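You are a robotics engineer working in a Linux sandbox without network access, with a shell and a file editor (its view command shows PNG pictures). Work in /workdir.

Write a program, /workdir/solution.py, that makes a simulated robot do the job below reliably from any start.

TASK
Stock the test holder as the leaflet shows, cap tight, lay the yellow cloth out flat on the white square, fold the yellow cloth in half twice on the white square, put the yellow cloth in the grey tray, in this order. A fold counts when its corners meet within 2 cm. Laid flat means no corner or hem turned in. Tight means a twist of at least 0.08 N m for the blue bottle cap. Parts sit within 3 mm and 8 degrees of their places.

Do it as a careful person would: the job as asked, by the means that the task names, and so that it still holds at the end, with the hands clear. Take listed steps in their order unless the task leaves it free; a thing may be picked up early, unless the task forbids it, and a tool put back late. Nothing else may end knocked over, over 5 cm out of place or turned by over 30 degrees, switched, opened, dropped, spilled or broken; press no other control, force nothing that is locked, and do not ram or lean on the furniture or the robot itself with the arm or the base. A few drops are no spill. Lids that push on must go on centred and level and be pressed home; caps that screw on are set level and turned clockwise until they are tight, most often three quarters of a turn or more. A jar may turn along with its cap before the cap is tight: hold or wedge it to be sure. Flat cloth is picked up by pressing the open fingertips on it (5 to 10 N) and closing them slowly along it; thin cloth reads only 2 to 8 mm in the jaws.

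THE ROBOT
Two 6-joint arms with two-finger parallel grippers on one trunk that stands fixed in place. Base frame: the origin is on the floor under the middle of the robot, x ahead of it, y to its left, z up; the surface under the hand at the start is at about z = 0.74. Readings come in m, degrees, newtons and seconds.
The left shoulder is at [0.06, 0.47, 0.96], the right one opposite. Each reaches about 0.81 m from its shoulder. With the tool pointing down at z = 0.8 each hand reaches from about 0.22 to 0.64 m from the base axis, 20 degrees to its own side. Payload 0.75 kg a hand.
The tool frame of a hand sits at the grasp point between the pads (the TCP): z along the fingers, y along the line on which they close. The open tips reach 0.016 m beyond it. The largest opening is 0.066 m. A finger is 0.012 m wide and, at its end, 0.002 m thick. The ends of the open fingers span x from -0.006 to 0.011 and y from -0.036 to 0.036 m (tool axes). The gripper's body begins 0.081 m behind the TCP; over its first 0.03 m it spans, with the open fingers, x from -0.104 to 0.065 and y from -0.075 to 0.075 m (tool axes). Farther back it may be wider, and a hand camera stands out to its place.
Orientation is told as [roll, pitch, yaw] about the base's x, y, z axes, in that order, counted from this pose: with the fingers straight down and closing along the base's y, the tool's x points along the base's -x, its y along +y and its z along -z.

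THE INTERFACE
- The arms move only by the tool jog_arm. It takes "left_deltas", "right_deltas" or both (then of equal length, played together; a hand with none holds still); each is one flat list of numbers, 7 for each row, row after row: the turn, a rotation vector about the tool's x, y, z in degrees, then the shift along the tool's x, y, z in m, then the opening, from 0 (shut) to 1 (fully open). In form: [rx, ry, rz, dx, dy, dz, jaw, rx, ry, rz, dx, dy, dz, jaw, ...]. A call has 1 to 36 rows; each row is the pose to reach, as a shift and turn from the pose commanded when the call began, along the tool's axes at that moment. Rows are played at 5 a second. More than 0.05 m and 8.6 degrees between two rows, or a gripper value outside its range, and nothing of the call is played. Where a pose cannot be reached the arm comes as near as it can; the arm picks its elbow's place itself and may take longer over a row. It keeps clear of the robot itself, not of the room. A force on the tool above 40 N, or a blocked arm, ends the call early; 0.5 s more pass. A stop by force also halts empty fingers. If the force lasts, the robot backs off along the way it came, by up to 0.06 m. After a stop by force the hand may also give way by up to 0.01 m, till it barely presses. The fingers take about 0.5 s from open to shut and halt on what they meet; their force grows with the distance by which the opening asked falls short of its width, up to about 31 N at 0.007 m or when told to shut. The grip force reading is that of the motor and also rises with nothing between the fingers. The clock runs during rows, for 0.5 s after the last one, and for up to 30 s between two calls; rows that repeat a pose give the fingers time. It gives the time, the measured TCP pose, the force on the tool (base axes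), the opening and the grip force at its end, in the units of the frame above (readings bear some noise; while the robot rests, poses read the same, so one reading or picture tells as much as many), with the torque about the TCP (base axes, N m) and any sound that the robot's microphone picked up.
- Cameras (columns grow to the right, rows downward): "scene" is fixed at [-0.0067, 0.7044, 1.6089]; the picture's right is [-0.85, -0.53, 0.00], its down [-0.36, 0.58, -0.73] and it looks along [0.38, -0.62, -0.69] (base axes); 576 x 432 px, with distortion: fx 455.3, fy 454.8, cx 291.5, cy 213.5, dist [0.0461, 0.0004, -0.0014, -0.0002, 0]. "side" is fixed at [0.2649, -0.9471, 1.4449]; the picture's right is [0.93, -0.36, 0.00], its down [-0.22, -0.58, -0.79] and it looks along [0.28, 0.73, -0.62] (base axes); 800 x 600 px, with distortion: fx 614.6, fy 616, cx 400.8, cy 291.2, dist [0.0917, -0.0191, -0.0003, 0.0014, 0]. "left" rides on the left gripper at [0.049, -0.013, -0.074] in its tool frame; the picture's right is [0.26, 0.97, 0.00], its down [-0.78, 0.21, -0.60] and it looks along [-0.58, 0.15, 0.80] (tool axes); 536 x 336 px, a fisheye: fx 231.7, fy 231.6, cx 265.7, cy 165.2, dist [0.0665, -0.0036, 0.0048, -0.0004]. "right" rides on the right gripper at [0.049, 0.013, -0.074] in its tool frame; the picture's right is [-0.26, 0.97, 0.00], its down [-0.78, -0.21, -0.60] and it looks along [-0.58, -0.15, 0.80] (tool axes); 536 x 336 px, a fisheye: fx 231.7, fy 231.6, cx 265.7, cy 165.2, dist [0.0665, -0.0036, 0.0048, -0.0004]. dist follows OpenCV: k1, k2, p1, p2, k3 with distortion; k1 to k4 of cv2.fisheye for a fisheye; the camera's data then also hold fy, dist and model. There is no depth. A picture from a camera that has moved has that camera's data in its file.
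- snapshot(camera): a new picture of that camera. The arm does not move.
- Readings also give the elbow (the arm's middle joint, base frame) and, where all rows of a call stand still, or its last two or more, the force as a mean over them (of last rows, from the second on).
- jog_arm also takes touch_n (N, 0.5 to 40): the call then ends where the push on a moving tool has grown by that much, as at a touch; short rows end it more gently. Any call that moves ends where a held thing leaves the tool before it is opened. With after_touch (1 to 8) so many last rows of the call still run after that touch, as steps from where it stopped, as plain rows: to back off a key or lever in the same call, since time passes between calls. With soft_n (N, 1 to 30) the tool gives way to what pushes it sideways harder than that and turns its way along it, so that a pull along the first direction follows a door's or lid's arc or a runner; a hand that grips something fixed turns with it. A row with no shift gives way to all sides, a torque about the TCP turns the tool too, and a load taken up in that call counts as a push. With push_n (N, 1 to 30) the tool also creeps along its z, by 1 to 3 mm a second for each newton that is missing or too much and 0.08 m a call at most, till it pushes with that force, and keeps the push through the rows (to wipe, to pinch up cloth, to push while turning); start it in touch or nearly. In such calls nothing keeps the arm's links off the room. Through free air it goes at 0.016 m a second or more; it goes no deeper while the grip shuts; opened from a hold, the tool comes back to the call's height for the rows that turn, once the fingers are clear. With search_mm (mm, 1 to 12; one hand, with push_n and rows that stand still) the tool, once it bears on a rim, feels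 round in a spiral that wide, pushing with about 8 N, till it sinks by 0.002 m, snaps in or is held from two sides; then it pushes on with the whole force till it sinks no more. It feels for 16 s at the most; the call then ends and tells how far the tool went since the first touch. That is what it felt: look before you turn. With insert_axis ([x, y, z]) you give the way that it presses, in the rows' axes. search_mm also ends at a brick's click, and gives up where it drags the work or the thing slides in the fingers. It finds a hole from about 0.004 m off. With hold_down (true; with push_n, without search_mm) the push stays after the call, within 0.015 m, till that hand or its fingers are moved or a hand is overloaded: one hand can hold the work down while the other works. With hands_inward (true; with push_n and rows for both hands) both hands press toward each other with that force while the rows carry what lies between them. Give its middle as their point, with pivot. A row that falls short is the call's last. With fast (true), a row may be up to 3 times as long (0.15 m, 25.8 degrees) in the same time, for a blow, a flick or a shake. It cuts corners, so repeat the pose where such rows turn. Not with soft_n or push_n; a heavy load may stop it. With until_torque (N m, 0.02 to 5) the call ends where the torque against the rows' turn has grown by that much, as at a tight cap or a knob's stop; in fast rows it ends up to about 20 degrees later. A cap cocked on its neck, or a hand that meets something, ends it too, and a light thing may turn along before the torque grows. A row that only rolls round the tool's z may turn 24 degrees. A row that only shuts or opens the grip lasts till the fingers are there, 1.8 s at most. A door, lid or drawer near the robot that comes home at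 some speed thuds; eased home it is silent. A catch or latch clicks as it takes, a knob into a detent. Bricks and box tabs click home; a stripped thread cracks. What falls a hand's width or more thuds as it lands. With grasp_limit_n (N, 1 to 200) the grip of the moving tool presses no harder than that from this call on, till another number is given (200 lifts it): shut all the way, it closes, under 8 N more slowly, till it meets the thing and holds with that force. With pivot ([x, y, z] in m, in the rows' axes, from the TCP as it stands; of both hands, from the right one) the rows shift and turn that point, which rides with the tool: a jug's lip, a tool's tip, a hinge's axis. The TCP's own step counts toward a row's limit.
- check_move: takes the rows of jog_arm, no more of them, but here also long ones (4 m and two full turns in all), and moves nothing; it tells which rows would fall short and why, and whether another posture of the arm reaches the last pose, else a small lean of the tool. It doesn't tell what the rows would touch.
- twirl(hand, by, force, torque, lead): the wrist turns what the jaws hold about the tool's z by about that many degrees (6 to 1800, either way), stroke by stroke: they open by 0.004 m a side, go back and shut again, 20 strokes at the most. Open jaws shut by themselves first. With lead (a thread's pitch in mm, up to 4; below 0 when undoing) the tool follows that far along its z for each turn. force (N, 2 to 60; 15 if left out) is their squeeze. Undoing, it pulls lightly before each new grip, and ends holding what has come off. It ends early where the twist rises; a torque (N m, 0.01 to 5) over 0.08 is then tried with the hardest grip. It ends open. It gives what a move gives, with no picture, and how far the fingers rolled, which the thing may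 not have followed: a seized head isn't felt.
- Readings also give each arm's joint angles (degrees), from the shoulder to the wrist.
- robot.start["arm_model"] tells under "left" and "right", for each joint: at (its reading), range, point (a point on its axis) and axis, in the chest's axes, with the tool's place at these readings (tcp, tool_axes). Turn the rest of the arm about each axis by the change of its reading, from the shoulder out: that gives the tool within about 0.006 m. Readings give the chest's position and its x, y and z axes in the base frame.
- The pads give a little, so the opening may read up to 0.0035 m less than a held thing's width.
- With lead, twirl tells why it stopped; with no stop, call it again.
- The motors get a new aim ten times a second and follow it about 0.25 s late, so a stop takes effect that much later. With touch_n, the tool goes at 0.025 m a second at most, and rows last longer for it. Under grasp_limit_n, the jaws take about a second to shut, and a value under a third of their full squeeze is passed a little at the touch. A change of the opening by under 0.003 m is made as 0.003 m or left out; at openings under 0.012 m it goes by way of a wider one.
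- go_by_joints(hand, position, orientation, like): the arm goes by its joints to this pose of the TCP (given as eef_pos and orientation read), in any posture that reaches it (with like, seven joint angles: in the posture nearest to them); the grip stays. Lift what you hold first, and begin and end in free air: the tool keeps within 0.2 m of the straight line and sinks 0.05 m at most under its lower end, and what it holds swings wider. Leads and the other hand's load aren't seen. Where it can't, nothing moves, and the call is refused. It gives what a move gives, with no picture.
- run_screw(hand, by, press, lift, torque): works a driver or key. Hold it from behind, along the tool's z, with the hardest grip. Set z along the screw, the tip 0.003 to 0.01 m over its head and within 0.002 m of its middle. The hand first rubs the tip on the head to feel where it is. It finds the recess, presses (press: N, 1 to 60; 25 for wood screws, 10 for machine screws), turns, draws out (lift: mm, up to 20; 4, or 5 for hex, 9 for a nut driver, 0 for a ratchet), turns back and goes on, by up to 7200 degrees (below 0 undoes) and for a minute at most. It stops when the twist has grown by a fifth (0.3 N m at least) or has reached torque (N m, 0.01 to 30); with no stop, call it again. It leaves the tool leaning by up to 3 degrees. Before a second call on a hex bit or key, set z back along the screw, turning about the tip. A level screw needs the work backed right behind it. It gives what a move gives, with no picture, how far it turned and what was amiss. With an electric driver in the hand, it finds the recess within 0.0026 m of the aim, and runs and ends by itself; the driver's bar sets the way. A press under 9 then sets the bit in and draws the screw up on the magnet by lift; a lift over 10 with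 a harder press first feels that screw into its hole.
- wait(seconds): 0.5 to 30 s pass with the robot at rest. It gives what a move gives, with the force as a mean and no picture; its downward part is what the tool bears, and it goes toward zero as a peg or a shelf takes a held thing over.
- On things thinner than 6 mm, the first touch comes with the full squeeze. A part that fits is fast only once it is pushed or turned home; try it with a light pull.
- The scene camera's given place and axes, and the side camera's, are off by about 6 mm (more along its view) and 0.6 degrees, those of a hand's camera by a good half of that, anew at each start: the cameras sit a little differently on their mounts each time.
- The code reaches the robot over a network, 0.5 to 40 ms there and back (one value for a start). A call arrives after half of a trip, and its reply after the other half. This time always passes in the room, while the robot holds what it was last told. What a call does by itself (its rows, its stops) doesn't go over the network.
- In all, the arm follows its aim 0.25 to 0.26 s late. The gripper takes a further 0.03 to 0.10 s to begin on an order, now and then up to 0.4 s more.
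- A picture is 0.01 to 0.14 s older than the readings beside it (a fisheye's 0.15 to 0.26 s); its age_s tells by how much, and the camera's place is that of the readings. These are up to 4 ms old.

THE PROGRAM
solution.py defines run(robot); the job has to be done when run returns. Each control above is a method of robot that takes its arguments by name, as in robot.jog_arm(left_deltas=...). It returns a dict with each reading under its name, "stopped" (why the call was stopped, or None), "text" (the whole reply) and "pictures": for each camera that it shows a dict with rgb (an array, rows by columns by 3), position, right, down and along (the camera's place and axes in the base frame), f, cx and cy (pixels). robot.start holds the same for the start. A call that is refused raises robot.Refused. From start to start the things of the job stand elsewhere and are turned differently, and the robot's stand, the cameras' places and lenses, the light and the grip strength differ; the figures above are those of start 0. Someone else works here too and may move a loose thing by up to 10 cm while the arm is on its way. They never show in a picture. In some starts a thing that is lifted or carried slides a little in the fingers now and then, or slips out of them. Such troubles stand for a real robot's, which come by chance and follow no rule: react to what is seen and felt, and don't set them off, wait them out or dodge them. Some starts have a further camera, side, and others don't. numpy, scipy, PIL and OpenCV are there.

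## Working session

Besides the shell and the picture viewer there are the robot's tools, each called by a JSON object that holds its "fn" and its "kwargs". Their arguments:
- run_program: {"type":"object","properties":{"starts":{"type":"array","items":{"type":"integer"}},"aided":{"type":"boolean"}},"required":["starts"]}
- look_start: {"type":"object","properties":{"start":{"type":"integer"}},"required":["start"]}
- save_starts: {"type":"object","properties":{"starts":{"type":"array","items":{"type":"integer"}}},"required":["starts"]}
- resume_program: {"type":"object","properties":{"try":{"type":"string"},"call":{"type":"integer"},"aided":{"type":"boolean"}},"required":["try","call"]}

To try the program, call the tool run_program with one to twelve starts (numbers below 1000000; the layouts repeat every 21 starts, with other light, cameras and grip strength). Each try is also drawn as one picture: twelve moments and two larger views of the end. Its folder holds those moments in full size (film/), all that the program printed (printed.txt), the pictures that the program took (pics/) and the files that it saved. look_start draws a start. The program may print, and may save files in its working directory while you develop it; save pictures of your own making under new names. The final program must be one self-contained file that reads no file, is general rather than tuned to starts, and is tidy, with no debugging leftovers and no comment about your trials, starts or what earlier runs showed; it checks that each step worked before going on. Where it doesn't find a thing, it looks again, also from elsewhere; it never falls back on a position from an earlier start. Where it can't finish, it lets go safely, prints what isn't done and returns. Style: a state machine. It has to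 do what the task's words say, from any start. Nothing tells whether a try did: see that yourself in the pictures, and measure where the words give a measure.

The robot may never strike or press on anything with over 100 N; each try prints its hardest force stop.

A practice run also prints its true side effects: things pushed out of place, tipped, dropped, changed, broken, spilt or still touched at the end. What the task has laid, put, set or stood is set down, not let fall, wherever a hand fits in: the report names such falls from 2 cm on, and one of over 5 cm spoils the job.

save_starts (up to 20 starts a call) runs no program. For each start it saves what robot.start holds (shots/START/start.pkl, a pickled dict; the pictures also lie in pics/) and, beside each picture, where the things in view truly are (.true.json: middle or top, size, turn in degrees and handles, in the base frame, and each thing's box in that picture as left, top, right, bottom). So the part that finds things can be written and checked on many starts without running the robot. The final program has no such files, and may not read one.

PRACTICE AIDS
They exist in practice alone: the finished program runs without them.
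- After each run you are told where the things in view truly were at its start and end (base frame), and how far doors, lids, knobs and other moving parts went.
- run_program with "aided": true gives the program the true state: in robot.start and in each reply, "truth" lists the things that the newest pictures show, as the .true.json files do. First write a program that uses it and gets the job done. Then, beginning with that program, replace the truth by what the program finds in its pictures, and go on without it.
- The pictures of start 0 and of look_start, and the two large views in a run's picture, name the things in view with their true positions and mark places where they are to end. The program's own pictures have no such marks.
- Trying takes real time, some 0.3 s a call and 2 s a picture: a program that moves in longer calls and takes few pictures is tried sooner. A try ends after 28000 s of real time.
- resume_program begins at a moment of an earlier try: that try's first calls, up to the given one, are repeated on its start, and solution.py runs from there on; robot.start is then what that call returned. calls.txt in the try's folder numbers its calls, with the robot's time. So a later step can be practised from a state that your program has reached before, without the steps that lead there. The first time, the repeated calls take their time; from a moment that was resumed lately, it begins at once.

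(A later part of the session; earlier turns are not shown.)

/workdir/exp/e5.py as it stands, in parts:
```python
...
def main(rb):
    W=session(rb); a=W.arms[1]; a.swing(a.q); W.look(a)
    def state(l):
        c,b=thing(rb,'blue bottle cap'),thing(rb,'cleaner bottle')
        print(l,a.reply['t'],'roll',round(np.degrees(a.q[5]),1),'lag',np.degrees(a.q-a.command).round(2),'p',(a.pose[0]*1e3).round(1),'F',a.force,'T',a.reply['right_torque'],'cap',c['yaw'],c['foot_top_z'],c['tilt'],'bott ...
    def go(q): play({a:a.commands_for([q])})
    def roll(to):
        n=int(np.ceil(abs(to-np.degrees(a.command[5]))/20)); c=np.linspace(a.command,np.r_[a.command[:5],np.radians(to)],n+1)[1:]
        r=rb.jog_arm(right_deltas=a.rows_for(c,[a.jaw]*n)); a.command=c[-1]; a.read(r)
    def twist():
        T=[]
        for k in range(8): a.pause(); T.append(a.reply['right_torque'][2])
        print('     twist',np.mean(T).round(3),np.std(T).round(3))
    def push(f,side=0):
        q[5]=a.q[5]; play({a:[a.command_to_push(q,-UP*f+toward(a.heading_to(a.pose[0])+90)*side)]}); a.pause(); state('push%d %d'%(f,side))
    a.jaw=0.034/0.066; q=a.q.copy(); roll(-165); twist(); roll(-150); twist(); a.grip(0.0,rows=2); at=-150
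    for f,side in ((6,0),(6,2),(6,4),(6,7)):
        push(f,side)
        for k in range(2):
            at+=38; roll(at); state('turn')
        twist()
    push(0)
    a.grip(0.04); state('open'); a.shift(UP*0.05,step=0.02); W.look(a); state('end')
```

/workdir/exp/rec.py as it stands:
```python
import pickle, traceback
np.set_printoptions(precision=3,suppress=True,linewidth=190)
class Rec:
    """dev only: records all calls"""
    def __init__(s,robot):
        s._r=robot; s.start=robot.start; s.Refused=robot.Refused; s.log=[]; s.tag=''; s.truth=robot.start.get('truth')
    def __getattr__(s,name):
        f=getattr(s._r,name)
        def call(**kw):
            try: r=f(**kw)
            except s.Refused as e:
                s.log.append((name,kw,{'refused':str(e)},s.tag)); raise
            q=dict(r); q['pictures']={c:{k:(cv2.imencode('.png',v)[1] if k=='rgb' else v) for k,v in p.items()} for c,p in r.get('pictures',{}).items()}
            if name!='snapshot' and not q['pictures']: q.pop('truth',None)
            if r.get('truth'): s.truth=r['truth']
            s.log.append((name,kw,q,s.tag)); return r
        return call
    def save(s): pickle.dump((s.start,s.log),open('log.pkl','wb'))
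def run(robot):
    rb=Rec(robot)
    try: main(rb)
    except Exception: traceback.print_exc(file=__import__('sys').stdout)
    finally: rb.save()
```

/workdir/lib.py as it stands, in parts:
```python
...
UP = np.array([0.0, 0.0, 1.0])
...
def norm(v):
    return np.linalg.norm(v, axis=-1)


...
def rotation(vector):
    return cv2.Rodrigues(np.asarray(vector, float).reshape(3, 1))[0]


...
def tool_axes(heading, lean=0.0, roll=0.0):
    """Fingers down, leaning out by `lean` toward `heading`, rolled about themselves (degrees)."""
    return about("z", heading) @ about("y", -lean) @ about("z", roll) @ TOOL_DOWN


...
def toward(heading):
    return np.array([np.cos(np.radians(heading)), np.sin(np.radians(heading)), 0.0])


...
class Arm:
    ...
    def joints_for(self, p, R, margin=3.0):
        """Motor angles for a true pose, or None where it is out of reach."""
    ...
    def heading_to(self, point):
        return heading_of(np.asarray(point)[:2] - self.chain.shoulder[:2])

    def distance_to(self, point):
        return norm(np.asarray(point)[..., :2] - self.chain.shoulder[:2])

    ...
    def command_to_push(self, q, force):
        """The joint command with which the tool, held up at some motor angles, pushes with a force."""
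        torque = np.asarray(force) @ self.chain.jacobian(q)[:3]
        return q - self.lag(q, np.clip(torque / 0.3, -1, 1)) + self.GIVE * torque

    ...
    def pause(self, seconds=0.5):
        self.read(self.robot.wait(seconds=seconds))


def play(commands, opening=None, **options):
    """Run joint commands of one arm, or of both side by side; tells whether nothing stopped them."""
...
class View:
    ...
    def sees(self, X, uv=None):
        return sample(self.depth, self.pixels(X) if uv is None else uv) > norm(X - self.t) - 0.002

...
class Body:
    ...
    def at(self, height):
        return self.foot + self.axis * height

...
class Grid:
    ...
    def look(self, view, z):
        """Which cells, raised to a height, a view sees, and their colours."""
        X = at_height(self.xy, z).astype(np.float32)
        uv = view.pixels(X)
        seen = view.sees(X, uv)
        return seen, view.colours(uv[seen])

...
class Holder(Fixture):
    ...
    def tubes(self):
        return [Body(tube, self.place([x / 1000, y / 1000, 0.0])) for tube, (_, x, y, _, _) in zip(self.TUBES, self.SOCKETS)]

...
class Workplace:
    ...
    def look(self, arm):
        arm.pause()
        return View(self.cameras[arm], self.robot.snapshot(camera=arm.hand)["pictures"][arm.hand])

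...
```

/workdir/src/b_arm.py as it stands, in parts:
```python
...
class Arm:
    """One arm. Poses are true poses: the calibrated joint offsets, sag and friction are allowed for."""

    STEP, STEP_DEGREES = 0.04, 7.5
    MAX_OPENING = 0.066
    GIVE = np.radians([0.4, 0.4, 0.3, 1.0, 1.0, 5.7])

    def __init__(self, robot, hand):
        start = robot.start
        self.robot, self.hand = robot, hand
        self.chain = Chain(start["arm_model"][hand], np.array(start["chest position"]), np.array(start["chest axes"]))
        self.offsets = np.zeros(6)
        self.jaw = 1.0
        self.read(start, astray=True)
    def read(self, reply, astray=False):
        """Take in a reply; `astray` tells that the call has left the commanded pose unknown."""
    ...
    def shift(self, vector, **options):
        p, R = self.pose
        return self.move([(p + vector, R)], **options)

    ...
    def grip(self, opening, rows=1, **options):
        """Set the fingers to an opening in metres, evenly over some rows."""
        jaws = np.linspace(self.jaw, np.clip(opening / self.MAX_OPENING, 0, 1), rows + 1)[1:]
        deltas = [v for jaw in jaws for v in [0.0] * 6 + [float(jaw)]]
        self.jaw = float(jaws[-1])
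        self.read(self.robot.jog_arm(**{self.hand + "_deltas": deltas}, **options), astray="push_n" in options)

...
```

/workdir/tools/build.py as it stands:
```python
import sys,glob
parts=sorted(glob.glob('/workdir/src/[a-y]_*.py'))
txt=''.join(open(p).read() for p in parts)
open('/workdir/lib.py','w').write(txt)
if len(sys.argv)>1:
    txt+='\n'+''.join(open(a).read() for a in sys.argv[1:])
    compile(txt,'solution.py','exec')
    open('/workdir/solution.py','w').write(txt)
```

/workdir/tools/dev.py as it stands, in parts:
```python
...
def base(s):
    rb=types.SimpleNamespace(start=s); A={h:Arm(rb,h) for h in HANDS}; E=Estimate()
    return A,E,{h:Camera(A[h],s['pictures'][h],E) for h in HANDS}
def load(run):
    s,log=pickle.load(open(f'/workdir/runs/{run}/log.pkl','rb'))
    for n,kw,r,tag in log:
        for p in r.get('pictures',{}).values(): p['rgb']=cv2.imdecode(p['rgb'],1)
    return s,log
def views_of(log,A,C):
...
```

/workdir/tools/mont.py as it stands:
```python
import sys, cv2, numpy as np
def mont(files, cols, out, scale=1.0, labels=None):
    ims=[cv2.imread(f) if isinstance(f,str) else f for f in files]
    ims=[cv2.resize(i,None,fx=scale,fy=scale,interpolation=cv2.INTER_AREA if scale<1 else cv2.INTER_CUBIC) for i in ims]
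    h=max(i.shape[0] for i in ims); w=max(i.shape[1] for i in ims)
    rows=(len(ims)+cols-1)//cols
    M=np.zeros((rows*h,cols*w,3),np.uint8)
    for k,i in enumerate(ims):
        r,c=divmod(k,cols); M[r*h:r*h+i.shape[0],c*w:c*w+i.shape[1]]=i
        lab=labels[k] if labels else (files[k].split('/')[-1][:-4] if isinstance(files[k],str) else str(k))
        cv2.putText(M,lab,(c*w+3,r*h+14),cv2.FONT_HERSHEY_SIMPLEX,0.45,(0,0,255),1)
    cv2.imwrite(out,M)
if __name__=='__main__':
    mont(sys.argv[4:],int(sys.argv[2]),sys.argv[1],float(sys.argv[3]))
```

```bash
cd /workdir && cat runs/017_start3/out.txt | sed 's/None \[\]//'
```

```text
start 3 bench 0.7377 [('cap', [0.582, -0.198, 0.744]), ('cell', [0.671, -0.416, 0.761]), ('cell', [0.581, -0.28, 0.761]), ('cell', [0.496, -0.256, 0.762]), ('loupe', [0.511, -0.117, 0.752]), ('brush', [0.586, -0.105, 0.742]), ('bottle', [0.45, -0.084, 0.774])]
     twist -0.101 0.025
     twist 0.104 0.014
push6 0 314.6 roll -150.0 lag [-0.01 -0.63 -0.45 -0.15  0.05 -0.01] p [ 529.9 -397.9  817.3] F [-3.98 -0.78 13.04] T [0.0, -0.04, 0.04] cap -135.0 [0.808, 0.823] 0 bottle 114.0 [0.531, -0.394, 0.782] rel 111.0 0.0237 
turn 315.6 roll -112.5 lag [-0.05 -0.61 -0.44 -0.14  0.13 -0.48] p [ 529.5 -398.2  817. ] F [-3.2 -1.4 13.5] T [0.01, 0.03, 0.1] cap -172.0 [0.808, 0.823] 0 bottle 103.0 [0.531, -0.393, 0.782] rel 85.0 0.0237 
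turn 316.6 roll -74.9 lag [-0.05 -0.59 -0.48 -0.07  0.31 -0.9 ] p [ 529.1 -398.1  817. ] F [ 1.8  0.3 15.2] T [0.08, 0.36, 0.15] cap 150.0 [0.808, 0.823] 0 bottle 80.0 [0.531, -0.393, 0.782] rel 70.0 0.0237 
     twist 0.144 0.026
push6 2 326.4 roll -74.5 lag [-0.7  -0.62 -0.39 -0.42  0.11  0.01] p [ 529.4 -397.8  817.1] F [ 0.16 -2.19 13.9 ] T [-0.08, 0.06, 0.07] cap 150.0 [0.808, 0.823] 0 bottle 80.0 [0.532, -0.393, 0.782] rel 70.0 0.0237 
turn 327.3 roll -36.7 lag [-0.6  -0.63 -0.34 -0.33  0.34 -0.71] p [ 528.2 -396.9  816.9] F [-0.8 -2.5 14.4] T [0.01, 0.11, 0.22] cap 112.0 [0.807, 0.823] 1 bottle 55.0 [0.531, -0.392, 0.782] rel 57.0 0.0237 
turn 328.2 roll 1.4 lag [-0.51 -0.61 -0.34 -0.16  0.44 -0.61] p [ 527.6 -395.8  816.7] F [-2.4 -2.3 14.6] T [0.09, 0.06, 0.13] cap 74.0 [0.807, 0.823] 1 bottle 24.0 [0.531, -0.392, 0.782] rel 50.0 0.0237 
     twist 0.121 0.026
push6 4 338.0 roll 1.8 lag [-0.83 -0.62 -0.33 -0.66  0.32  0.02] p [ 528.  -395.7  816.8] F [ 2.04 -2.72 15.51] T [0.02, 0.15, 0.11] cap 73.0 [0.807, 0.823] 1 bottle 24.0 [0.531, -0.392, 0.782] rel 49.0 0.0237 
turn 338.9 roll 39.0 lag [-0.8  -0.59 -0.36 -0.47  0.4  -1.01] p [ 527.7 -395.   816.7] F [-3.1 -2.6 13. ] T [-0.1, 0.02, 0.21] cap 36.0 [0.807, 0.823] 1 bottle -3.0 [0.531, -0.392, 0.782] rel 39.0 0.0237 
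turn 339.9 roll 76.9 lag [-0.78 -0.6  -0.34 -0.41  0.19 -1.12] p [ 528.2 -394.6  816.7] F [-0.4 -2.3 12.6] T [-0.11, 0.09, 0.23] cap -2.0 [0.807, 0.823] 1 bottle -38.0 [0.531, -0.392, 0.782] rel 36.0 0.0237 
     twist 0.156 0.024
push6 7 349.6 roll 77.3 lag [-1.35 -0.62 -0.29 -0.84 -0.03  0.  ] p [ 528.5 -394.3  816.5] F [ 0.28 -4.02 13.7 ] T [-0.07, -0.03, 0.03] cap -2.0 [0.807, 0.822] 0 bottle -38.0 [0.531, -0.392, 0.782] rel 36.0 0.0237 
turn 350.6 roll 114.9 lag [-1.35 -0.62 -0.32 -0.86 -0.12 -1.09] p [ 528.9 -394.3  816.6] F [ 0.5 -4.  13.1] T [-0.2, 0.11, 0.24] cap -40.0 [0.807, 0.822] 0 bottle -73.0 [0.531, -0.392, 0.782] rel 33.0 0.0237 
turn 351.5 roll 153.0 lag [-1.41 -0.61 -0.31 -0.97 -0.33 -1.  ] p [ 529.6 -394.9  816.5] F [ 1.  -4.7 13.9] T [-0.21, -0.13, 0.24] cap -78.0 [0.807, 0.822] 0 bottle -107.0 [0.53, -0.392, 0.782] rel 29.0 0.0237 
     twist 0.17 0.016
push0 0 361.3 roll 153.5 lag [ 0.12  1.25  0.43  0.28 -0.14  0.02] p [ 530.  -395.4  816.8] F [-0.56  0.68  0.18] T [0.1, -0.06, -0.07] cap -79.0 [0.807, 0.823] 0 bottle -107.0 [0.531, -0.393, 0.782] rel 28.0 0.0237 
open 362.4 roll 153.5 lag [ 0.11  1.23  0.42  0.07 -0.11 -0.03] p [ 530.1 -396.2  817. ] F [-1.07  0.12 -0.81] T [0.04, -0.1, -0.03] cap -79.0 [0.807, 0.822] 0 bottle -108.0 [0.531, -0.394, 0.782] rel 29.0 0.0396 
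end 364.5 roll 153.3 lag [ 0.01  1.86  1.21  0.18 -0.35  0.01] p [ 529.1 -396.4  865.2] F [-0.28  0.15 -4.42] T [-0.03, -0.08, -0.05] cap -79.0 [0.807, 0.822] 0 bottle -108.0 [0.531, -0.394, 0.782] rel 29.0 0.0396 
```

```bash
cd /workdir && python3 - <<'E'
p='/workdir/src/b_arm.py'; s=open(p).read()
s=s.replace("GIVE = np.radians([0.4, 0.4, 0.3, 1.0, 1.0, 5.7])","GIVE = np.radians([0.55, 0.3, 0.25, 1.2, 1.2, 5.7])")
open(p,'w').write(s)
p='/workdir/exp/e5.py'; s=open(p).read()
i=s.index("    a.jaw=0.034")
s=s[:i]+'''    a.jaw=0.034/0.066; q=a.q.copy(); roll(-165); a.grip(0.0,rows=2); at=-165
    for f,side in ((8,8),(8,12),(8,16)):
        push(f,side)
        for k in range(5):
            at+=22; roll(at); state('turn')
        twist()
    push(0)
    a.grip(0.04); state('open'); a.shift(UP*0.05,step=0.02); W.look(a); state('end')
'''
open(p,'w').write(s)
E
python3 tools/build.py exp/rec.py exp/ses.py exp/e5.py
```

```text
(no output)
```

{"fn": "resume_program", "kwargs": {"try": "016_start3", "call": 251, "aided": true}}

```text
start 3: the program ran to its end; ended at 346 s after 57 calls; force stops 0; side effects: none; picture: runs/018_start3/film.png
truly, at the start (base frame, m): cleaner bottle middle [0.45, -0.081, 0.776], turned -176.0 degrees; black loupe middle [0.512, -0.114, 0.755], turned 139.0 degrees; orange brush middle [0.586, -0.102, 0.745], turned 160.0 degrees; green test cell middle [0.583, -0.276, 0.765], turned -158.0 degrees; green test cell middle [0.673, -0.412, 0.765], turned 40.0 degrees; green test cell middle [0.497, -0.253, 0.765], turned -17.0 degrees; blue bottle cap middle [0.584, -0.194, 0.747], turned -2.0 degrees; yellow cloth middle [0.344, -0.179, 0.759], its own corners [[0.311, -0.104, 0.741], [0.269, -0.196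, 0.741], [0.311, -0.248, 0.742], [0.42, -0.181, 0.741]], 27% lying open; white square top [0.435, 0.09, 0.74], turned -90.0 degrees; grey tray top [0.382, -0.415, 0.743], turned -89.0 degrees; grey tray middle [0.382, -0.415, 0.751], turned -89.0 degrees; green safe speaker middle [0.347, -0.586, 0.756], turned -90.0 degrees; silver power switch middle [0.305, -0.586, 0.757], turned -90.0 degrees; green safe speaker middle [0.347, -0.622, 0.756], turned -90.0 degrees; silver power switch middle [0.305, -0.622, 0.757], turned -90.0 degrees; green safe speaker middle [0.347, -0.658, 0.756], turned -90.0 degrees
truly, at the end (base frame, m): cleaner bottle middle [0.531, -0.393, 0.782], turned -65.0 degrees; black loupe middle [0.537, -0.441, 0.761], turned 60.0 degrees; orange brush middle [0.501, -0.441, 0.794], turned -84.0 degrees; green test cell middle [0.541, -0.491, 0.771], turned -177.0 degrees; green test cell middle [0.51, -0.475, 0.771], turned -112.0 degrees; green test cell middle [0.509, -0.509, 0.771], turned -106.0 degrees; blue bottle cap middle [0.531, -0.393, 0.815], turned -58.0 degrees; yellow cloth middle [0.344, -0.179, 0.759], its own corners [[0.311, -0.104, 0.741], [0.269, -0.196, 0.741], [0.311, -0.248, 0.742], [0.42, -0.181, 0.741]], 27% lying open; white square top [0.435, 0.09, 0.74], turned -90.0 degrees; grey tray top [0.382, -0.415, 0.743], turned -89.0 degrees; grey tray middle [0.382, -0.415, 0.751], turned -89.0 degrees; leaflet middle [0.809, -0.295, 0.873], turned -88.0 degrees; green safe speaker middle [0.347, -0.586, 0.756], turned -90.0 degrees; blue t-shirt middle [0.505, 0.417, 0.757], its own corners (two of the hem, then the upper outer ends) [[0.35, 0.239, 0.767], [0.602, 0.361, 0.796], [0.644, 0.41, 0.799], [0.304, 0.541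, 0.744]], the middle of its top edge [0.587, 0.537, 0.757], 30% lying open; green safe speaker middle [0.347, -0.622, 0.756], turned -90.0 degrees; silver power switch middle [0.305, -0.586, 0.757], turned -90.0 degrees
```

```bash
cd /workdir && cat runs/018_start3/out.txt | sed 's/None \[\]//; s/lag \[[^]]* \([^] ]*\) *\]/lag \1/'
```

```text
start 3 bench 0.7377 [('cap', [0.582, -0.198, 0.744]), ('cell', [0.671, -0.416, 0.761]), ('cell', [0.581, -0.28, 0.761]), ('cell', [0.496, -0.256, 0.762]), ('loupe', [0.511, -0.117, 0.752]), ('brush', [0.586, -0.105, 0.742]), ('bottle', [0.45, -0.084, 0.774])]
push8 8 297.8 roll -164.9 lag -0.01 p [ 529.4 -396.1  817.4] F [ 0.32 -6.49 12.59] T [-0.38, 0.08, 0.03] cap -133.0 [0.808, 0.823] 0 bottle 115.0 [0.53, -0.392, 0.782] rel 112.0 0.0228 
turn 298.7 roll -144.0 lag  p [ 529.4 -396.2  817.3] F [ 0.7 -7.2 13.2] T [-0.38, 0.07, 0.23] cap -154.0 [0.808, 0.823] 0 bottle 110.0 [0.53, -0.392, 0.782] rel 96.0 0.023 
turn 299.6 roll -122.0 lag -0.98 p [ 529.2 -396.3  817.3] F [ 2.7 -7.5 13.9] T [-0.37, 0.08, 0.24] cap -176.0 [0.808, 0.823] 1 bottle 99.0 [0.531, -0.392, 0.782] rel 85.0 0.023 
turn 300.5 roll -99.8 lag -0.84 p [ 528.8 -396.2  817.3] F [-0.1 -5.9 14.4] T [-0.33, 0.07, 0.27] cap 162.0 [0.808, 0.823] 1 bottle 86.0 [0.53, -0.392, 0.782] rel 76.0 0.023 
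turn 301.4 roll -77.6 lag -0.61 p [ 528.9 -396.1  817.3] F [ 1.8 -6.6 16.3] T [-0.31, 0.23, 0.27] cap 140.0 [0.807, 0.823] 1 bottle 73.0 [0.531, -0.392, 0.782] rel 67.0 0.023 
turn 302.3 roll -56.0 lag  p [ 528.9 -395.9  817.2] F [ 3.9 -6.7 15.7] T [-0.25, 0.19, 0.31] cap 118.0 [0.807, 0.823] 2 bottle 57.0 [0.531, -0.392, 0.782] rel 61.0 0.023 
     twist 0.184 0.03
push8 12 312.1 roll -55.3 lag 0.11 p [ 528.7 -395.3  817.4] F [ 0.83 -9.25 13.92] T [-0.47, -0.25, -0.01] cap 118.0 [0.807, 0.823] 2 bottle 57.0 [0.531, -0.392, 0.782] rel 61.0 0.023 
turn 313.0 roll -34.0 lag -1.02 p [ 529.  -394.9  817.6] F [-1.6 -9.5 12.5] T [-0.46, -0.4, 0.26] cap 96.0 [0.807, 0.824] 3 bottle 41.0 [0.531, -0.392, 0.783] rel 55.0 0.023 
turn 313.9 roll -12.0 lag -0.99 p [ 529.  -394.9  817.5] F [-3.6 -9.3 14.3] T [-0.44, -0.31, 0.3] cap 74.0 [0.807, 0.824] 2 bottle 26.0 [0.531, -0.392, 0.782] rel 48.0 0.023 
turn 314.9 roll 9.9 lag -1.08 p [ 528.4 -395.   817.3] F [-1.4 -8.8 13.2] T [-0.43, -0.3, 0.31] cap 52.0 [0.807, 0.823] 1 bottle 6.0 [0.531, -0.392, 0.782] rel 46.0 0.023 
turn 315.8 roll 32.3 lag -0.69 p [ 528.5 -394.7  817.1] F [ 4.1 -8.9 15.2] T [-0.34, 0.08, 0.22] cap 30.0 [0.807, 0.823] 1 bottle -16.0 [0.531, -0.392, 0.782] rel 46.0 0.023 
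turn 316.7 roll 54.3 lag -0.68 p [ 528.3 -394.4  817.1] F [ 0.9 -9.1 14.2] T [-0.37, 0.06, 0.29] cap 8.0 [0.807, 0.823] 1 bottle -37.0 [0.531, -0.392, 0.782] rel 45.0 0.023 
     twist 0.12 0.021
push8 16 326.5 roll 54.8 lag 0.09 p [ 528.2 -393.8  817.2] F [  2.25 -12.09  16.36] T [-0.63, 0.0, 0.09] cap 8.0 [0.807, 0.823] 1 bottle -38.0 [0.531, -0.392, 0.782] rel 46.0 0.023 
turn 327.4 roll 76.4 lag -0.59 p [ 527.9 -392.9  817.5] F [  1.1 -11.9  15.7] T [-0.54, 0.01, 0.34] cap -14.0 [0.807, 0.824] 3 bottle -58.0 [0.53, -0.392, 0.783] rel 44.0 0.023 
turn 328.4 roll 98.2 lag -0.82 p [ 528.2 -390.2  818.1] F [ -0.4 -11.   14.4] T [-0.29, -0.12, 0.35] cap -35.0 [0.807, 0.825] 6 bottle -66.0 [0.531, -0.391, 0.783] rel 31.0 0.023 
turn 329.4 roll 120.0 lag -1.01 p [ 530.  -387.8  818.3] F [  2.2 -10.1  12.1] T [-0.3, -0.28, 0.44] cap -52.0 [0.807, 0.825] 6 bottle -66.0 [0.531, -0.39, 0.783] rel 14.0 0.0231 
turn 330.3 roll 142.0 lag -1.02 p [ 532.4 -386.   818.8] F [ 8.5 -9.9 11.3] T [-0.22, -0.12, 0.32] cap -54.0 [0.807, 0.825] 6 bottle -67.0 [0.53, -0.391, 0.783] rel 13.0 0.022 
turn 332.0 roll 164.3 lag -0.71 p [ 534.4 -386.7  819.3] F [ 9.3 -9.9  9.8] T [-0.21, -0.26, 0.43] cap -56.0 [0.807, 0.825] 6 bottle -68.0 [0.529, -0.391, 0.783] rel 12.0 0.0197 
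     twist 0.399 0.022
push0 0 342.1 roll 164.1 lag -0.26 p [ 534.  -389.7  819.7] F [6.64 2.82 0.24] T [0.3, -0.09, -0.04] cap -57.0 [0.807, 0.825] 6 bottle -68.0 [0.529, -0.392, 0.783] rel 11.0 0.0193 
open 343.4 roll 164.0 lag -0.35 p [ 534.9 -390.7  820.1] F [1.48 0.04 0.31] T [0.04, -0.05, 0.0] cap -58.0 [0.807, 0.822] 0 bottle -65.0 [0.531, -0.393, 0.782] rel 7.0 0.0405 
end 345.5 roll 164.4 lag  p [ 534.7 -391.7  868.9] F [-0.32  0.52 -3.86] T [-0.07, -0.08, -0.01] cap -58.0 [0.807, 0.822] 0 bottle -65.0 [0.531, -0.393, 0.782] rel 7.0 0.0405 
```

```bash
cd /workdir && python3 - <<'E'
import sys; sys.path.insert(0,'tools')
from dev import *
s,log=load('012_start3'); A,E,C=base(s); V=views_of(log,A,C)
X=np.array([0.809,-0.295,0.873])
# rectify leaflet plane from the views that see it best
best=sorted([v for v in V if v.sees(X)],key=lambda v:norm(v.t-X))[:3]
print([ (v.k,v.t) for v in best])
im=cv2.imread('start0/pics/000_scene.png'); im2=cv2.imread('shots/3/pics/000_scene.png')
ims=[cv2.resize(v.rgb[::-1,::-1,::-1],None,fx=1.4,fy=1.4,interpolation=cv2.INTER_CUBIC) for v in best[:1]]
ims.append(cv2.resize(im[20:150,180:320],None,fx=4,fy=4,interpolation=cv2.INTER_CUBIC))
mont(ims,2,'view/a.png')
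E
ls view pics | head -40
```

```text
[(35, array([ 0.5 , -0.47,  1.  ])), (22, array([0.55, 0.14, 1.03])), (28, array([0.46, 0.11, 1.06]))]
pics:

view:
a.png
b.png
```

View /workdir/view/a.png

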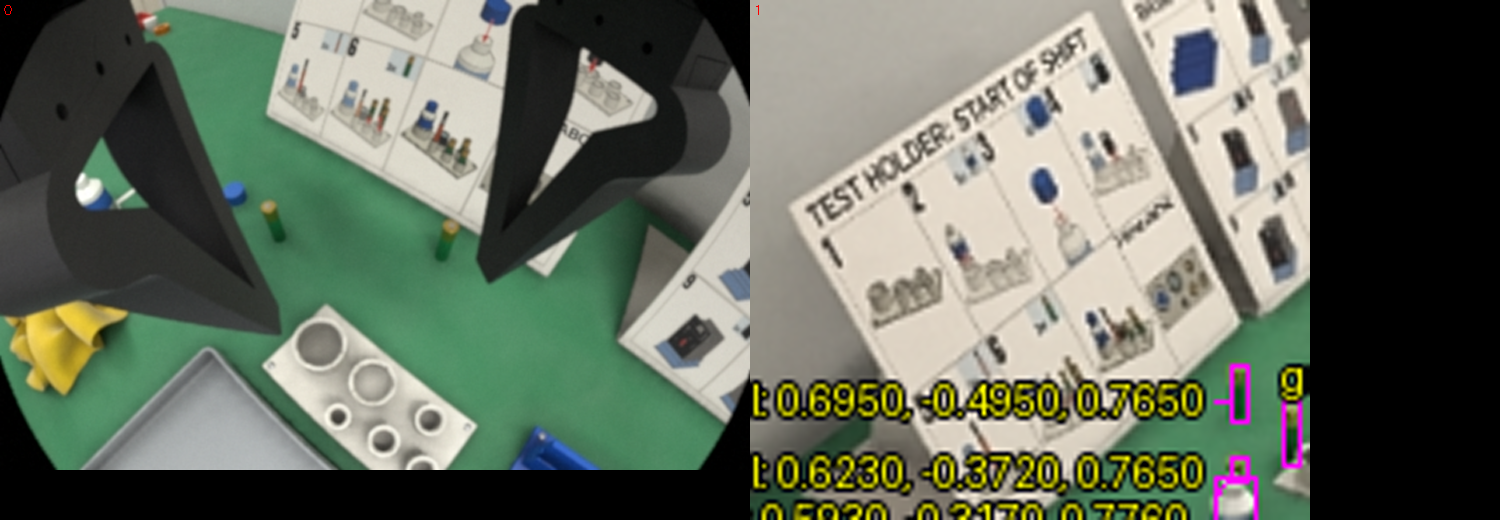

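```bash
cd /workdir && python3 - <<'E'
p='/workdir/exp/e5.py'; s=open(p).read()
i=s.index("    def twist():")
s=s[:i]+'''    def twist(n=4):
        T=[]
        for k in range(n): a.pause(); T.append(a.reply['right_torque'][2])
        print('     twist',np.round(T,2),np.mean(T).round(3))
    a.jaw=0.034/0.066; roll(-165); a.grip(0.0,rows=2); at=-165
    p,R=a.pose; side=toward(a.heading_to(p)+90); pivot=W.holder.tubes[0].at(0.017); pivot[:2]=p[:2]
    M=rotation(np.cross(UP,side)*np.radians(5.5)); q=a.joints_for(pivot+M@(p-pivot),M@R,margin=0)
    play({a:[a.command_to_push(q,-UP*4+side*6)]}); state('tilt')
    for k in range(12):
        at+=15; roll(at); state('turn'); twist(2)
    twist()
    q0=a.joints_for(p,R,margin=0); q0[5]=a.q[5]; play({a:[a.command_to_push(q0,0*UP)]}); state('back')
    a.grip(0.04); state('open'); a.shift(UP*0.05,step=0.02); W.look(a); state('end')
'''
open(p,'w').write(s)
E
python3 tools/build.py exp/rec.py exp/ses.py exp/e5.py
```

```text
(no output)
```

{"fn": "resume_program", "kwargs": {"try": "016_start3", "call": 251, "aided": true}}

```text
start 3: the program ran to its end; ended at 338 s after 52 calls; force stops 0; side effects: none; picture: runs/019_start3/film.png
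truly, at the start (base frame, m): cleaner bottle middle [0.45, -0.081, 0.776], turned -176.0 degrees; black loupe middle [0.512, -0.114, 0.755], turned 139.0 degrees; orange brush middle [0.586, -0.102, 0.745], turned 160.0 degrees; green test cell middle [0.583, -0.276, 0.765], turned -158.0 degrees; green test cell middle [0.673, -0.412, 0.765], turned 40.0 degrees; green test cell middle [0.497, -0.253, 0.765], turned -17.0 degrees; blue bottle cap middle [0.584, -0.194, 0.747], turned -2.0 degrees; yellow cloth middle [0.344, -0.179, 0.759], its own corners [[0.311, -0.104, 0.741], [0.269, -0.196, 0.741], [0.311, -0.248, 0.742], [0.42, -0.181, 0.741]], 27% lying open; white square top [0.435, 0.09, 0.74], turned -90.0 degrees; grey tray top [0.382, -0.415, 0.743], turned -89.0 degrees; grey tray middle [0.382, -0.415, 0.751], turned -89.0 degrees; green safe speaker middle [0.347, -0.586, 0.756], turned -90.0 degrees; silver power switch middle [0.305, -0.586, 0.757], turned -90.0 degrees; green safe speaker middle [0.347, -0.622, 0.756], turned -90.0 degrees; silver power switch middle [0.305, -0.622, 0.757], turned -90.0 degrees; green safe speaker middle [0.347, -0.658, 0.756], turned -90.0 degrees
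truly, at the end (base frame, m): cleaner bottle middle [0.532, -0.393, 0.782], turned 34.0 degrees; black loupe middle [0.537, -0.441, 0.761], turned 60.0 degrees; orange brush middle [0.501, -0.441, 0.794], turned -84.0 degrees; green test cell middle [0.541, -0.491, 0.771], turned -177.0 degrees; green test cell middle [0.51, -0.475, 0.771], turned -112.0 degrees; green test cell middle [0.509, -0.509, 0.771], turned -106.0 degrees; blue bottle cap middle [0.532, -0.393, 0.815], turned 48.0 degrees; yellow cloth middle [0.344, -0.179, 0.759], its own corners [[0.311, -0.104, 0.741], [0.269, -0.196, 0.741], [0.311, -0.248, 0.742], [0.42, -0.181, 0.741]], 27% lying open; white square top [0.435, 0.09, 0.74], turned -90.0 degrees; grey tray top [0.382, -0.415, 0.743], turned -89.0 degrees; grey tray middle [0.382, -0.415, 0.751], turned -89.0 degrees; green safe speaker middle [0.347, -0.586, 0.756], turned -90.0 degrees; leaflet middle [0.809, -0.295, 0.873], turned -88.0 degrees; blue t-shirt middle [0.505, 0.417, 0.757], its own corners (two of the hem, then the upper outer ends) [[0.35, 0.239, 0.767], [0.602, 0.361, 0.796], [0.644, 0.41, 0.799], [0.304, 0.541, 0.744]], the middle of its top edge [0.587, 0.537, 0.757], 30% lying open; green safe speaker middle [0.347, -0.622, 0.756], turned -90.0 degrees; silver power switch middle [0.305, -0.586, 0.757], turned -90.0 degrees
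```

```bash
cd /workdir && cat runs/019_start3/out.txt | sed 's/None \[\]//; s/lag \[[^]]*\]//'
```

```text
start 3 bench 0.7377 [('cap', [0.582, -0.198, 0.744]), ('cell', [0.671, -0.416, 0.761]), ('cell', [0.581, -0.28, 0.761]), ('cell', [0.496, -0.256, 0.762]), ('loupe', [0.511, -0.117, 0.752]), ('brush', [0.586, -0.105, 0.742]), ('bottle', [0.45, -0.084, 0.774])]
tilt 296.8 roll -158.7  p [ 528.4 -391.5  818.5] F [-3.9 -7.2 10. ] T [-0.04, -0.06, 0.11] cap -133.0 [0.808, 0.825] 5 bottle 115.0 [0.53, -0.391, 0.783] rel 112.0 0.0228 
turn 297.5 roll -150.7  p [ 528.4 -391.3  818.6] F [-3.4 -7.   8.7] T [-0.03, -0.17, 0.11] cap -141.0 [0.808, 0.825] 5 bottle 114.0 [0.53, -0.391, 0.783] rel 105.0 0.023 
     twist [0.1  0.12] 0.11
turn 300.2 roll -135.8  p [ 528.3 -391.3  818.5] F [-0.7 -5.7  9.4] T [-0.08, 0.17, 0.15] cap -156.0 [0.808, 0.825] 5 bottle 113.0 [0.53, -0.391, 0.783] rel 91.0 0.023 
     twist [0.15 0.15] 0.15
turn 302.9 roll -121.2  p [ 528.3 -391.2  818.4] F [ 4.4 -5.8 10.4] T [-0.03, 0.15, 0.19] cap -171.0 [0.808, 0.825] 6 bottle 113.0 [0.53, -0.391, 0.783] rel 76.0 0.023 
     twist [0.17 0.13] 0.15
turn 305.7 roll -106.0  p [ 528.3 -391.3  818.3] F [-0.4 -6.2  9.5] T [0.05, -0.05, 0.25] cap 174.0 [0.807, 0.825] 6 bottle 112.0 [0.53, -0.391, 0.783] rel 62.0 0.023 
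     twist [0.17 0.16] 0.165
turn 308.4 roll -91.1  p [ 528.2 -391.3  818.3] F [ 4.3 -5.4 10.5] T [-0.02, 0.17, 0.22] cap 160.0 [0.807, 0.825] 6 bottle 111.0 [0.53, -0.391, 0.783] rel 49.0 0.023 
     twist [0.08 0.12] 0.1
turn 311.1 roll -76.2  p [ 528.1 -391.4  818.2] F [ 2.2 -6.  12.3] T [0.02, 0.18, 0.21] cap 145.0 [0.807, 0.825] 6 bottle 107.0 [0.531, -0.391, 0.783] rel 38.0 0.023 
     twist [0.06 0.07] 0.065
turn 313.9 roll -61.1  p [ 527.5 -391.1  818.1] F [-0.4 -6.1  9.7] T [-0.07, 0.02, 0.23] cap 130.0 [0.807, 0.825] 6 bottle 97.0 [0.53, -0.391, 0.783] rel 33.0 0.023 
     twist [0.22 0.21] 0.215
turn 316.6 roll -45.9  p [ 527.4 -391.1  818. ] F [-2.7 -5.8  9.9] T [-0.06, 0.01, 0.34] cap 114.0 [0.807, 0.825] 6 bottle 88.0 [0.531, -0.391, 0.783] rel 26.0 0.023 
     twist [0.07 0.1 ] 0.085
turn 319.4 roll -31.3  p [ 527.2 -391.1  818. ] F [-1.2 -6.4 10.1] T [-0.03, -0.03, 0.36] cap 100.0 [0.807, 0.825] 6 bottle 76.0 [0.53, -0.391, 0.783] rel 24.0 0.023 
     twist [0.22 0.2 ] 0.21
turn 322.1 roll -16.1  p [ 527.1 -390.8  818. ] F [ 1.2 -5.7 11.7] T [-0.08, 0.1, 0.26] cap 85.0 [0.807, 0.825] 6 bottle 61.0 [0.53, -0.391, 0.783] rel 24.0 0.023 
     twist [0.17 0.14] 0.155
turn 324.8 roll -0.8  p [ 527.2 -390.8  817.8] F [-0.3 -5.8 11.4] T [0.04, 0.13, 0.25] cap 69.0 [0.807, 0.825] 6 bottle 49.0 [0.531, -0.391, 0.783] rel 20.0 0.023 
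     twist [0.07 0.09] 0.08
turn 327.6 roll 13.8  p [ 527.2 -390.5  817.8] F [-1.9 -5.9 10.4] T [0.02, 0.0, 0.44] cap 55.0 [0.807, 0.825] 6 bottle 40.0 [0.531, -0.391, 0.783] rel 15.0 0.023 
     twist [0.23 0.16] 0.195
     twist [0.16 0.16 0.17 0.18] 0.167
back 334.5 roll 14.4  p [ 529.  -396.   817.2] F [3.  1.3 0.9] T [-0.02, 0.17, -0.03] cap 48.0 [0.807, 0.823] 1 bottle 34.0 [0.532, -0.393, 0.782] rel 14.0 0.023 
open 335.6 roll 14.4  p [ 529.3 -396.5  817.4] F [ 3.26  1.11 -0.47] T [-0.04, 0.09, -0.02] cap 48.0 [0.807, 0.822] 0 bottle 34.0 [0.532, -0.393, 0.782] rel 14.0 0.0399 
end 337.8 roll 14.4  p [ 528.8 -397.5  865.7] F [ 0.26 -0.11 -3.88] T [-0.01, -0.09, 0.04] cap 48.0 [0.807, 0.822] 0 bottle 34.0 [0.532, -0.393, 0.782] rel 14.0 0.0399 
```

```bash
cd /workdir
python3 - <<'E'
import sys,json,glob; sys.path.insert(0,'tools')
from dev import *
for st in range(21):
    s=pickle.load(open(f'shots/{st}/start.pkl','rb')); A,E,C=base(s); a=A['right']
    T={}
    for f in glob.glob(f'shots/{st}/pics/*.true.json'):
        d=json.load(open(f))
        for t in (d if isinstance(d,list) else d['things']): T.setdefault(t['name'],t)
    sq=T['white square']['top']; b=np.array([sq[0]+0.096,sq[1]-0.484,0.815])
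    q=a.joints_for(b,tool_axes(a.heading_to(b)),margin=-5)
    c=T['yellow cloth']
    print(st,sq[:2],T['white square']['yaw'],'tray',T.get('grey tray',{}).get('top',T.get('grey tray',{}).get('centre'))[:2],T['grey tray']['yaw'],'d',a.distance_to(b).round(3),None if q is None else np.degrees(q[2]).round(),'cloth',c['centre'][:2],c['lies_open'],'cap',T.get('blue bottle cap',{}).get('centre'), 'side' in s['pictures'])
print([k for k in T])
E
```

```text
0 [0.485, 0.04] -90.0 tray [0.405, -0.491] -81.0 d 0.522 71.0 cloth [0.479, -0.274] 0.3 cap [0.637, -0.125, 0.747] True
1 [0.435, 0.29] -90.0 tray [0.363, -0.223] -88.0 d 0.546 61.0 cloth [0.405, 0.03] 0.28 cap [0.578, -0.015, 0.747] True
2 [0.485, 0.09] -90.0 tray [0.409, -0.452] -85.0 d 0.527 69.0 cloth [0.432, -0.211] 0.27 cap [0.504, -0.081, 0.747] True
3 [0.435, 0.09] -90.0 tray [0.382, -0.415] -89.0 d 0.477 86.0 cloth [0.344, -0.179] 0.27 cap [0.584, -0.194, 0.747] True
4 [0.435, 0.19] -90.0 tray [0.351, -0.321] -92.0 d 0.503 78.0 cloth [0.359, -0.083] 0.28 cap [0.527, 0.001, 0.747] True
5 [0.435, 0.09] -90.0 tray [0.355, -0.458] -93.0 d 0.477 86.0 cloth [0.39, -0.141] 0.32 cap [0.66, -0.197, 0.747] True
6 [0.435, 0.09] -90.0 tray [0.368, -0.437] -101.0 d 0.477 86.0 cloth [0.39, -0.142] 0.29 cap [0.471, -0.144, 0.747] True
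7 [0.435, 0.29] -90.0 tray [0.369, -0.245] -90.0 d 0.546 61.0 cloth [0.37, 0.026] 0.32 cap [0.708, 0.201, 0.747] True
8 [0.435, 0.19] -90.0 tray [0.369, -0.341] -89.0 d 0.503 78.0 cloth [0.371, -0.04] 0.25 cap [0.619, -0.219, 0.747] True
9 [0.435, 0.09] -90.0 tray [0.357, -0.426] -83.0 d 0.477 86.0 cloth [0.414, -0.223] 0.31 cap [0.671, -0.452, 0.747] True
10 [0.435, 0.19] -90.0 tray [0.365, -0.345] -90.0 d 0.503 78.0 cloth [0.363, -0.093] 0.26 cap [0.502, -0.037, 0.747] True
11 [0.435, 0.19] -90.0 tray [0.358, -0.337] -88.0 d 0.503 78.0 cloth [0.418, -0.134] 0.27 cap [0.615, -0.078, 0.747] True
12 [0.435, 0.29] -90.0 tray [0.344, -0.216] -89.0 d 0.546 61.0 cloth [0.326, -0.004] 0.28 cap [0.548, 0.053, 0.747] True
13 [0.435, 0.09] -90.0 tray [0.359, -0.455] -92.0 d 0.477 86.0 cloth [0.326, -0.176] 0.28 cap [0.439, -0.139, 0.747] True
14 [0.435, 0.29] -90.0 tray [0.366, -0.241] -96.0 d 0.546 61.0 cloth [0.371, -0.02] 0.28 cap [0.422, 0.119, 0.747] True
15 [0.435, 0.29] -90.0 tray [0.37, -0.237] -96.0 d 0.546 61.0 cloth [0.355, -0.017] 0.29 cap [0.57, 0.007, 0.747] True
16 [0.435, 0.14] -90.0 tray [0.366, -0.378] -86.0 d 0.488 83.0 cloth [0.423, -0.118] 0.34 cap [0.612, -0.21, 0.747] True
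17 [0.435, 0.09] -90.0 tray [0.341, -0.456] -91.0 d 0.477 86.0 cloth [0.33, -0.18] 0.26 cap [0.62, -0.387, 0.747] True
18 [0.435, 0.09] -90.0 tray [0.348, -0.413] -88.0 d 0.477 86.0 cloth [0.358, -0.22] 0.29 cap [0.549, -0.276, 0.747] True
19 [0.435, 0.19] -90.0 tray [0.38, -0.338] -96.0 d 0.502 78.0 cloth [0.373, -0.097] 0.37 cap [0.634, -0.262, 0.747] True
20 [0.435, 0.09] -90.0 tray [0.346, -0.416] -87.0 d 0.477 86.0 cloth [0.343, -0.18] 0.28 cap [0.574, -0.263, 0.747] True
['cleaner bottle', 'black loupe', 'orange brush', 'green test cell', 'blue bottle cap', 'yellow cloth', 'white square', 'grey tray', 'green safe speaker', 'silver power switch', 'white parts board']
```

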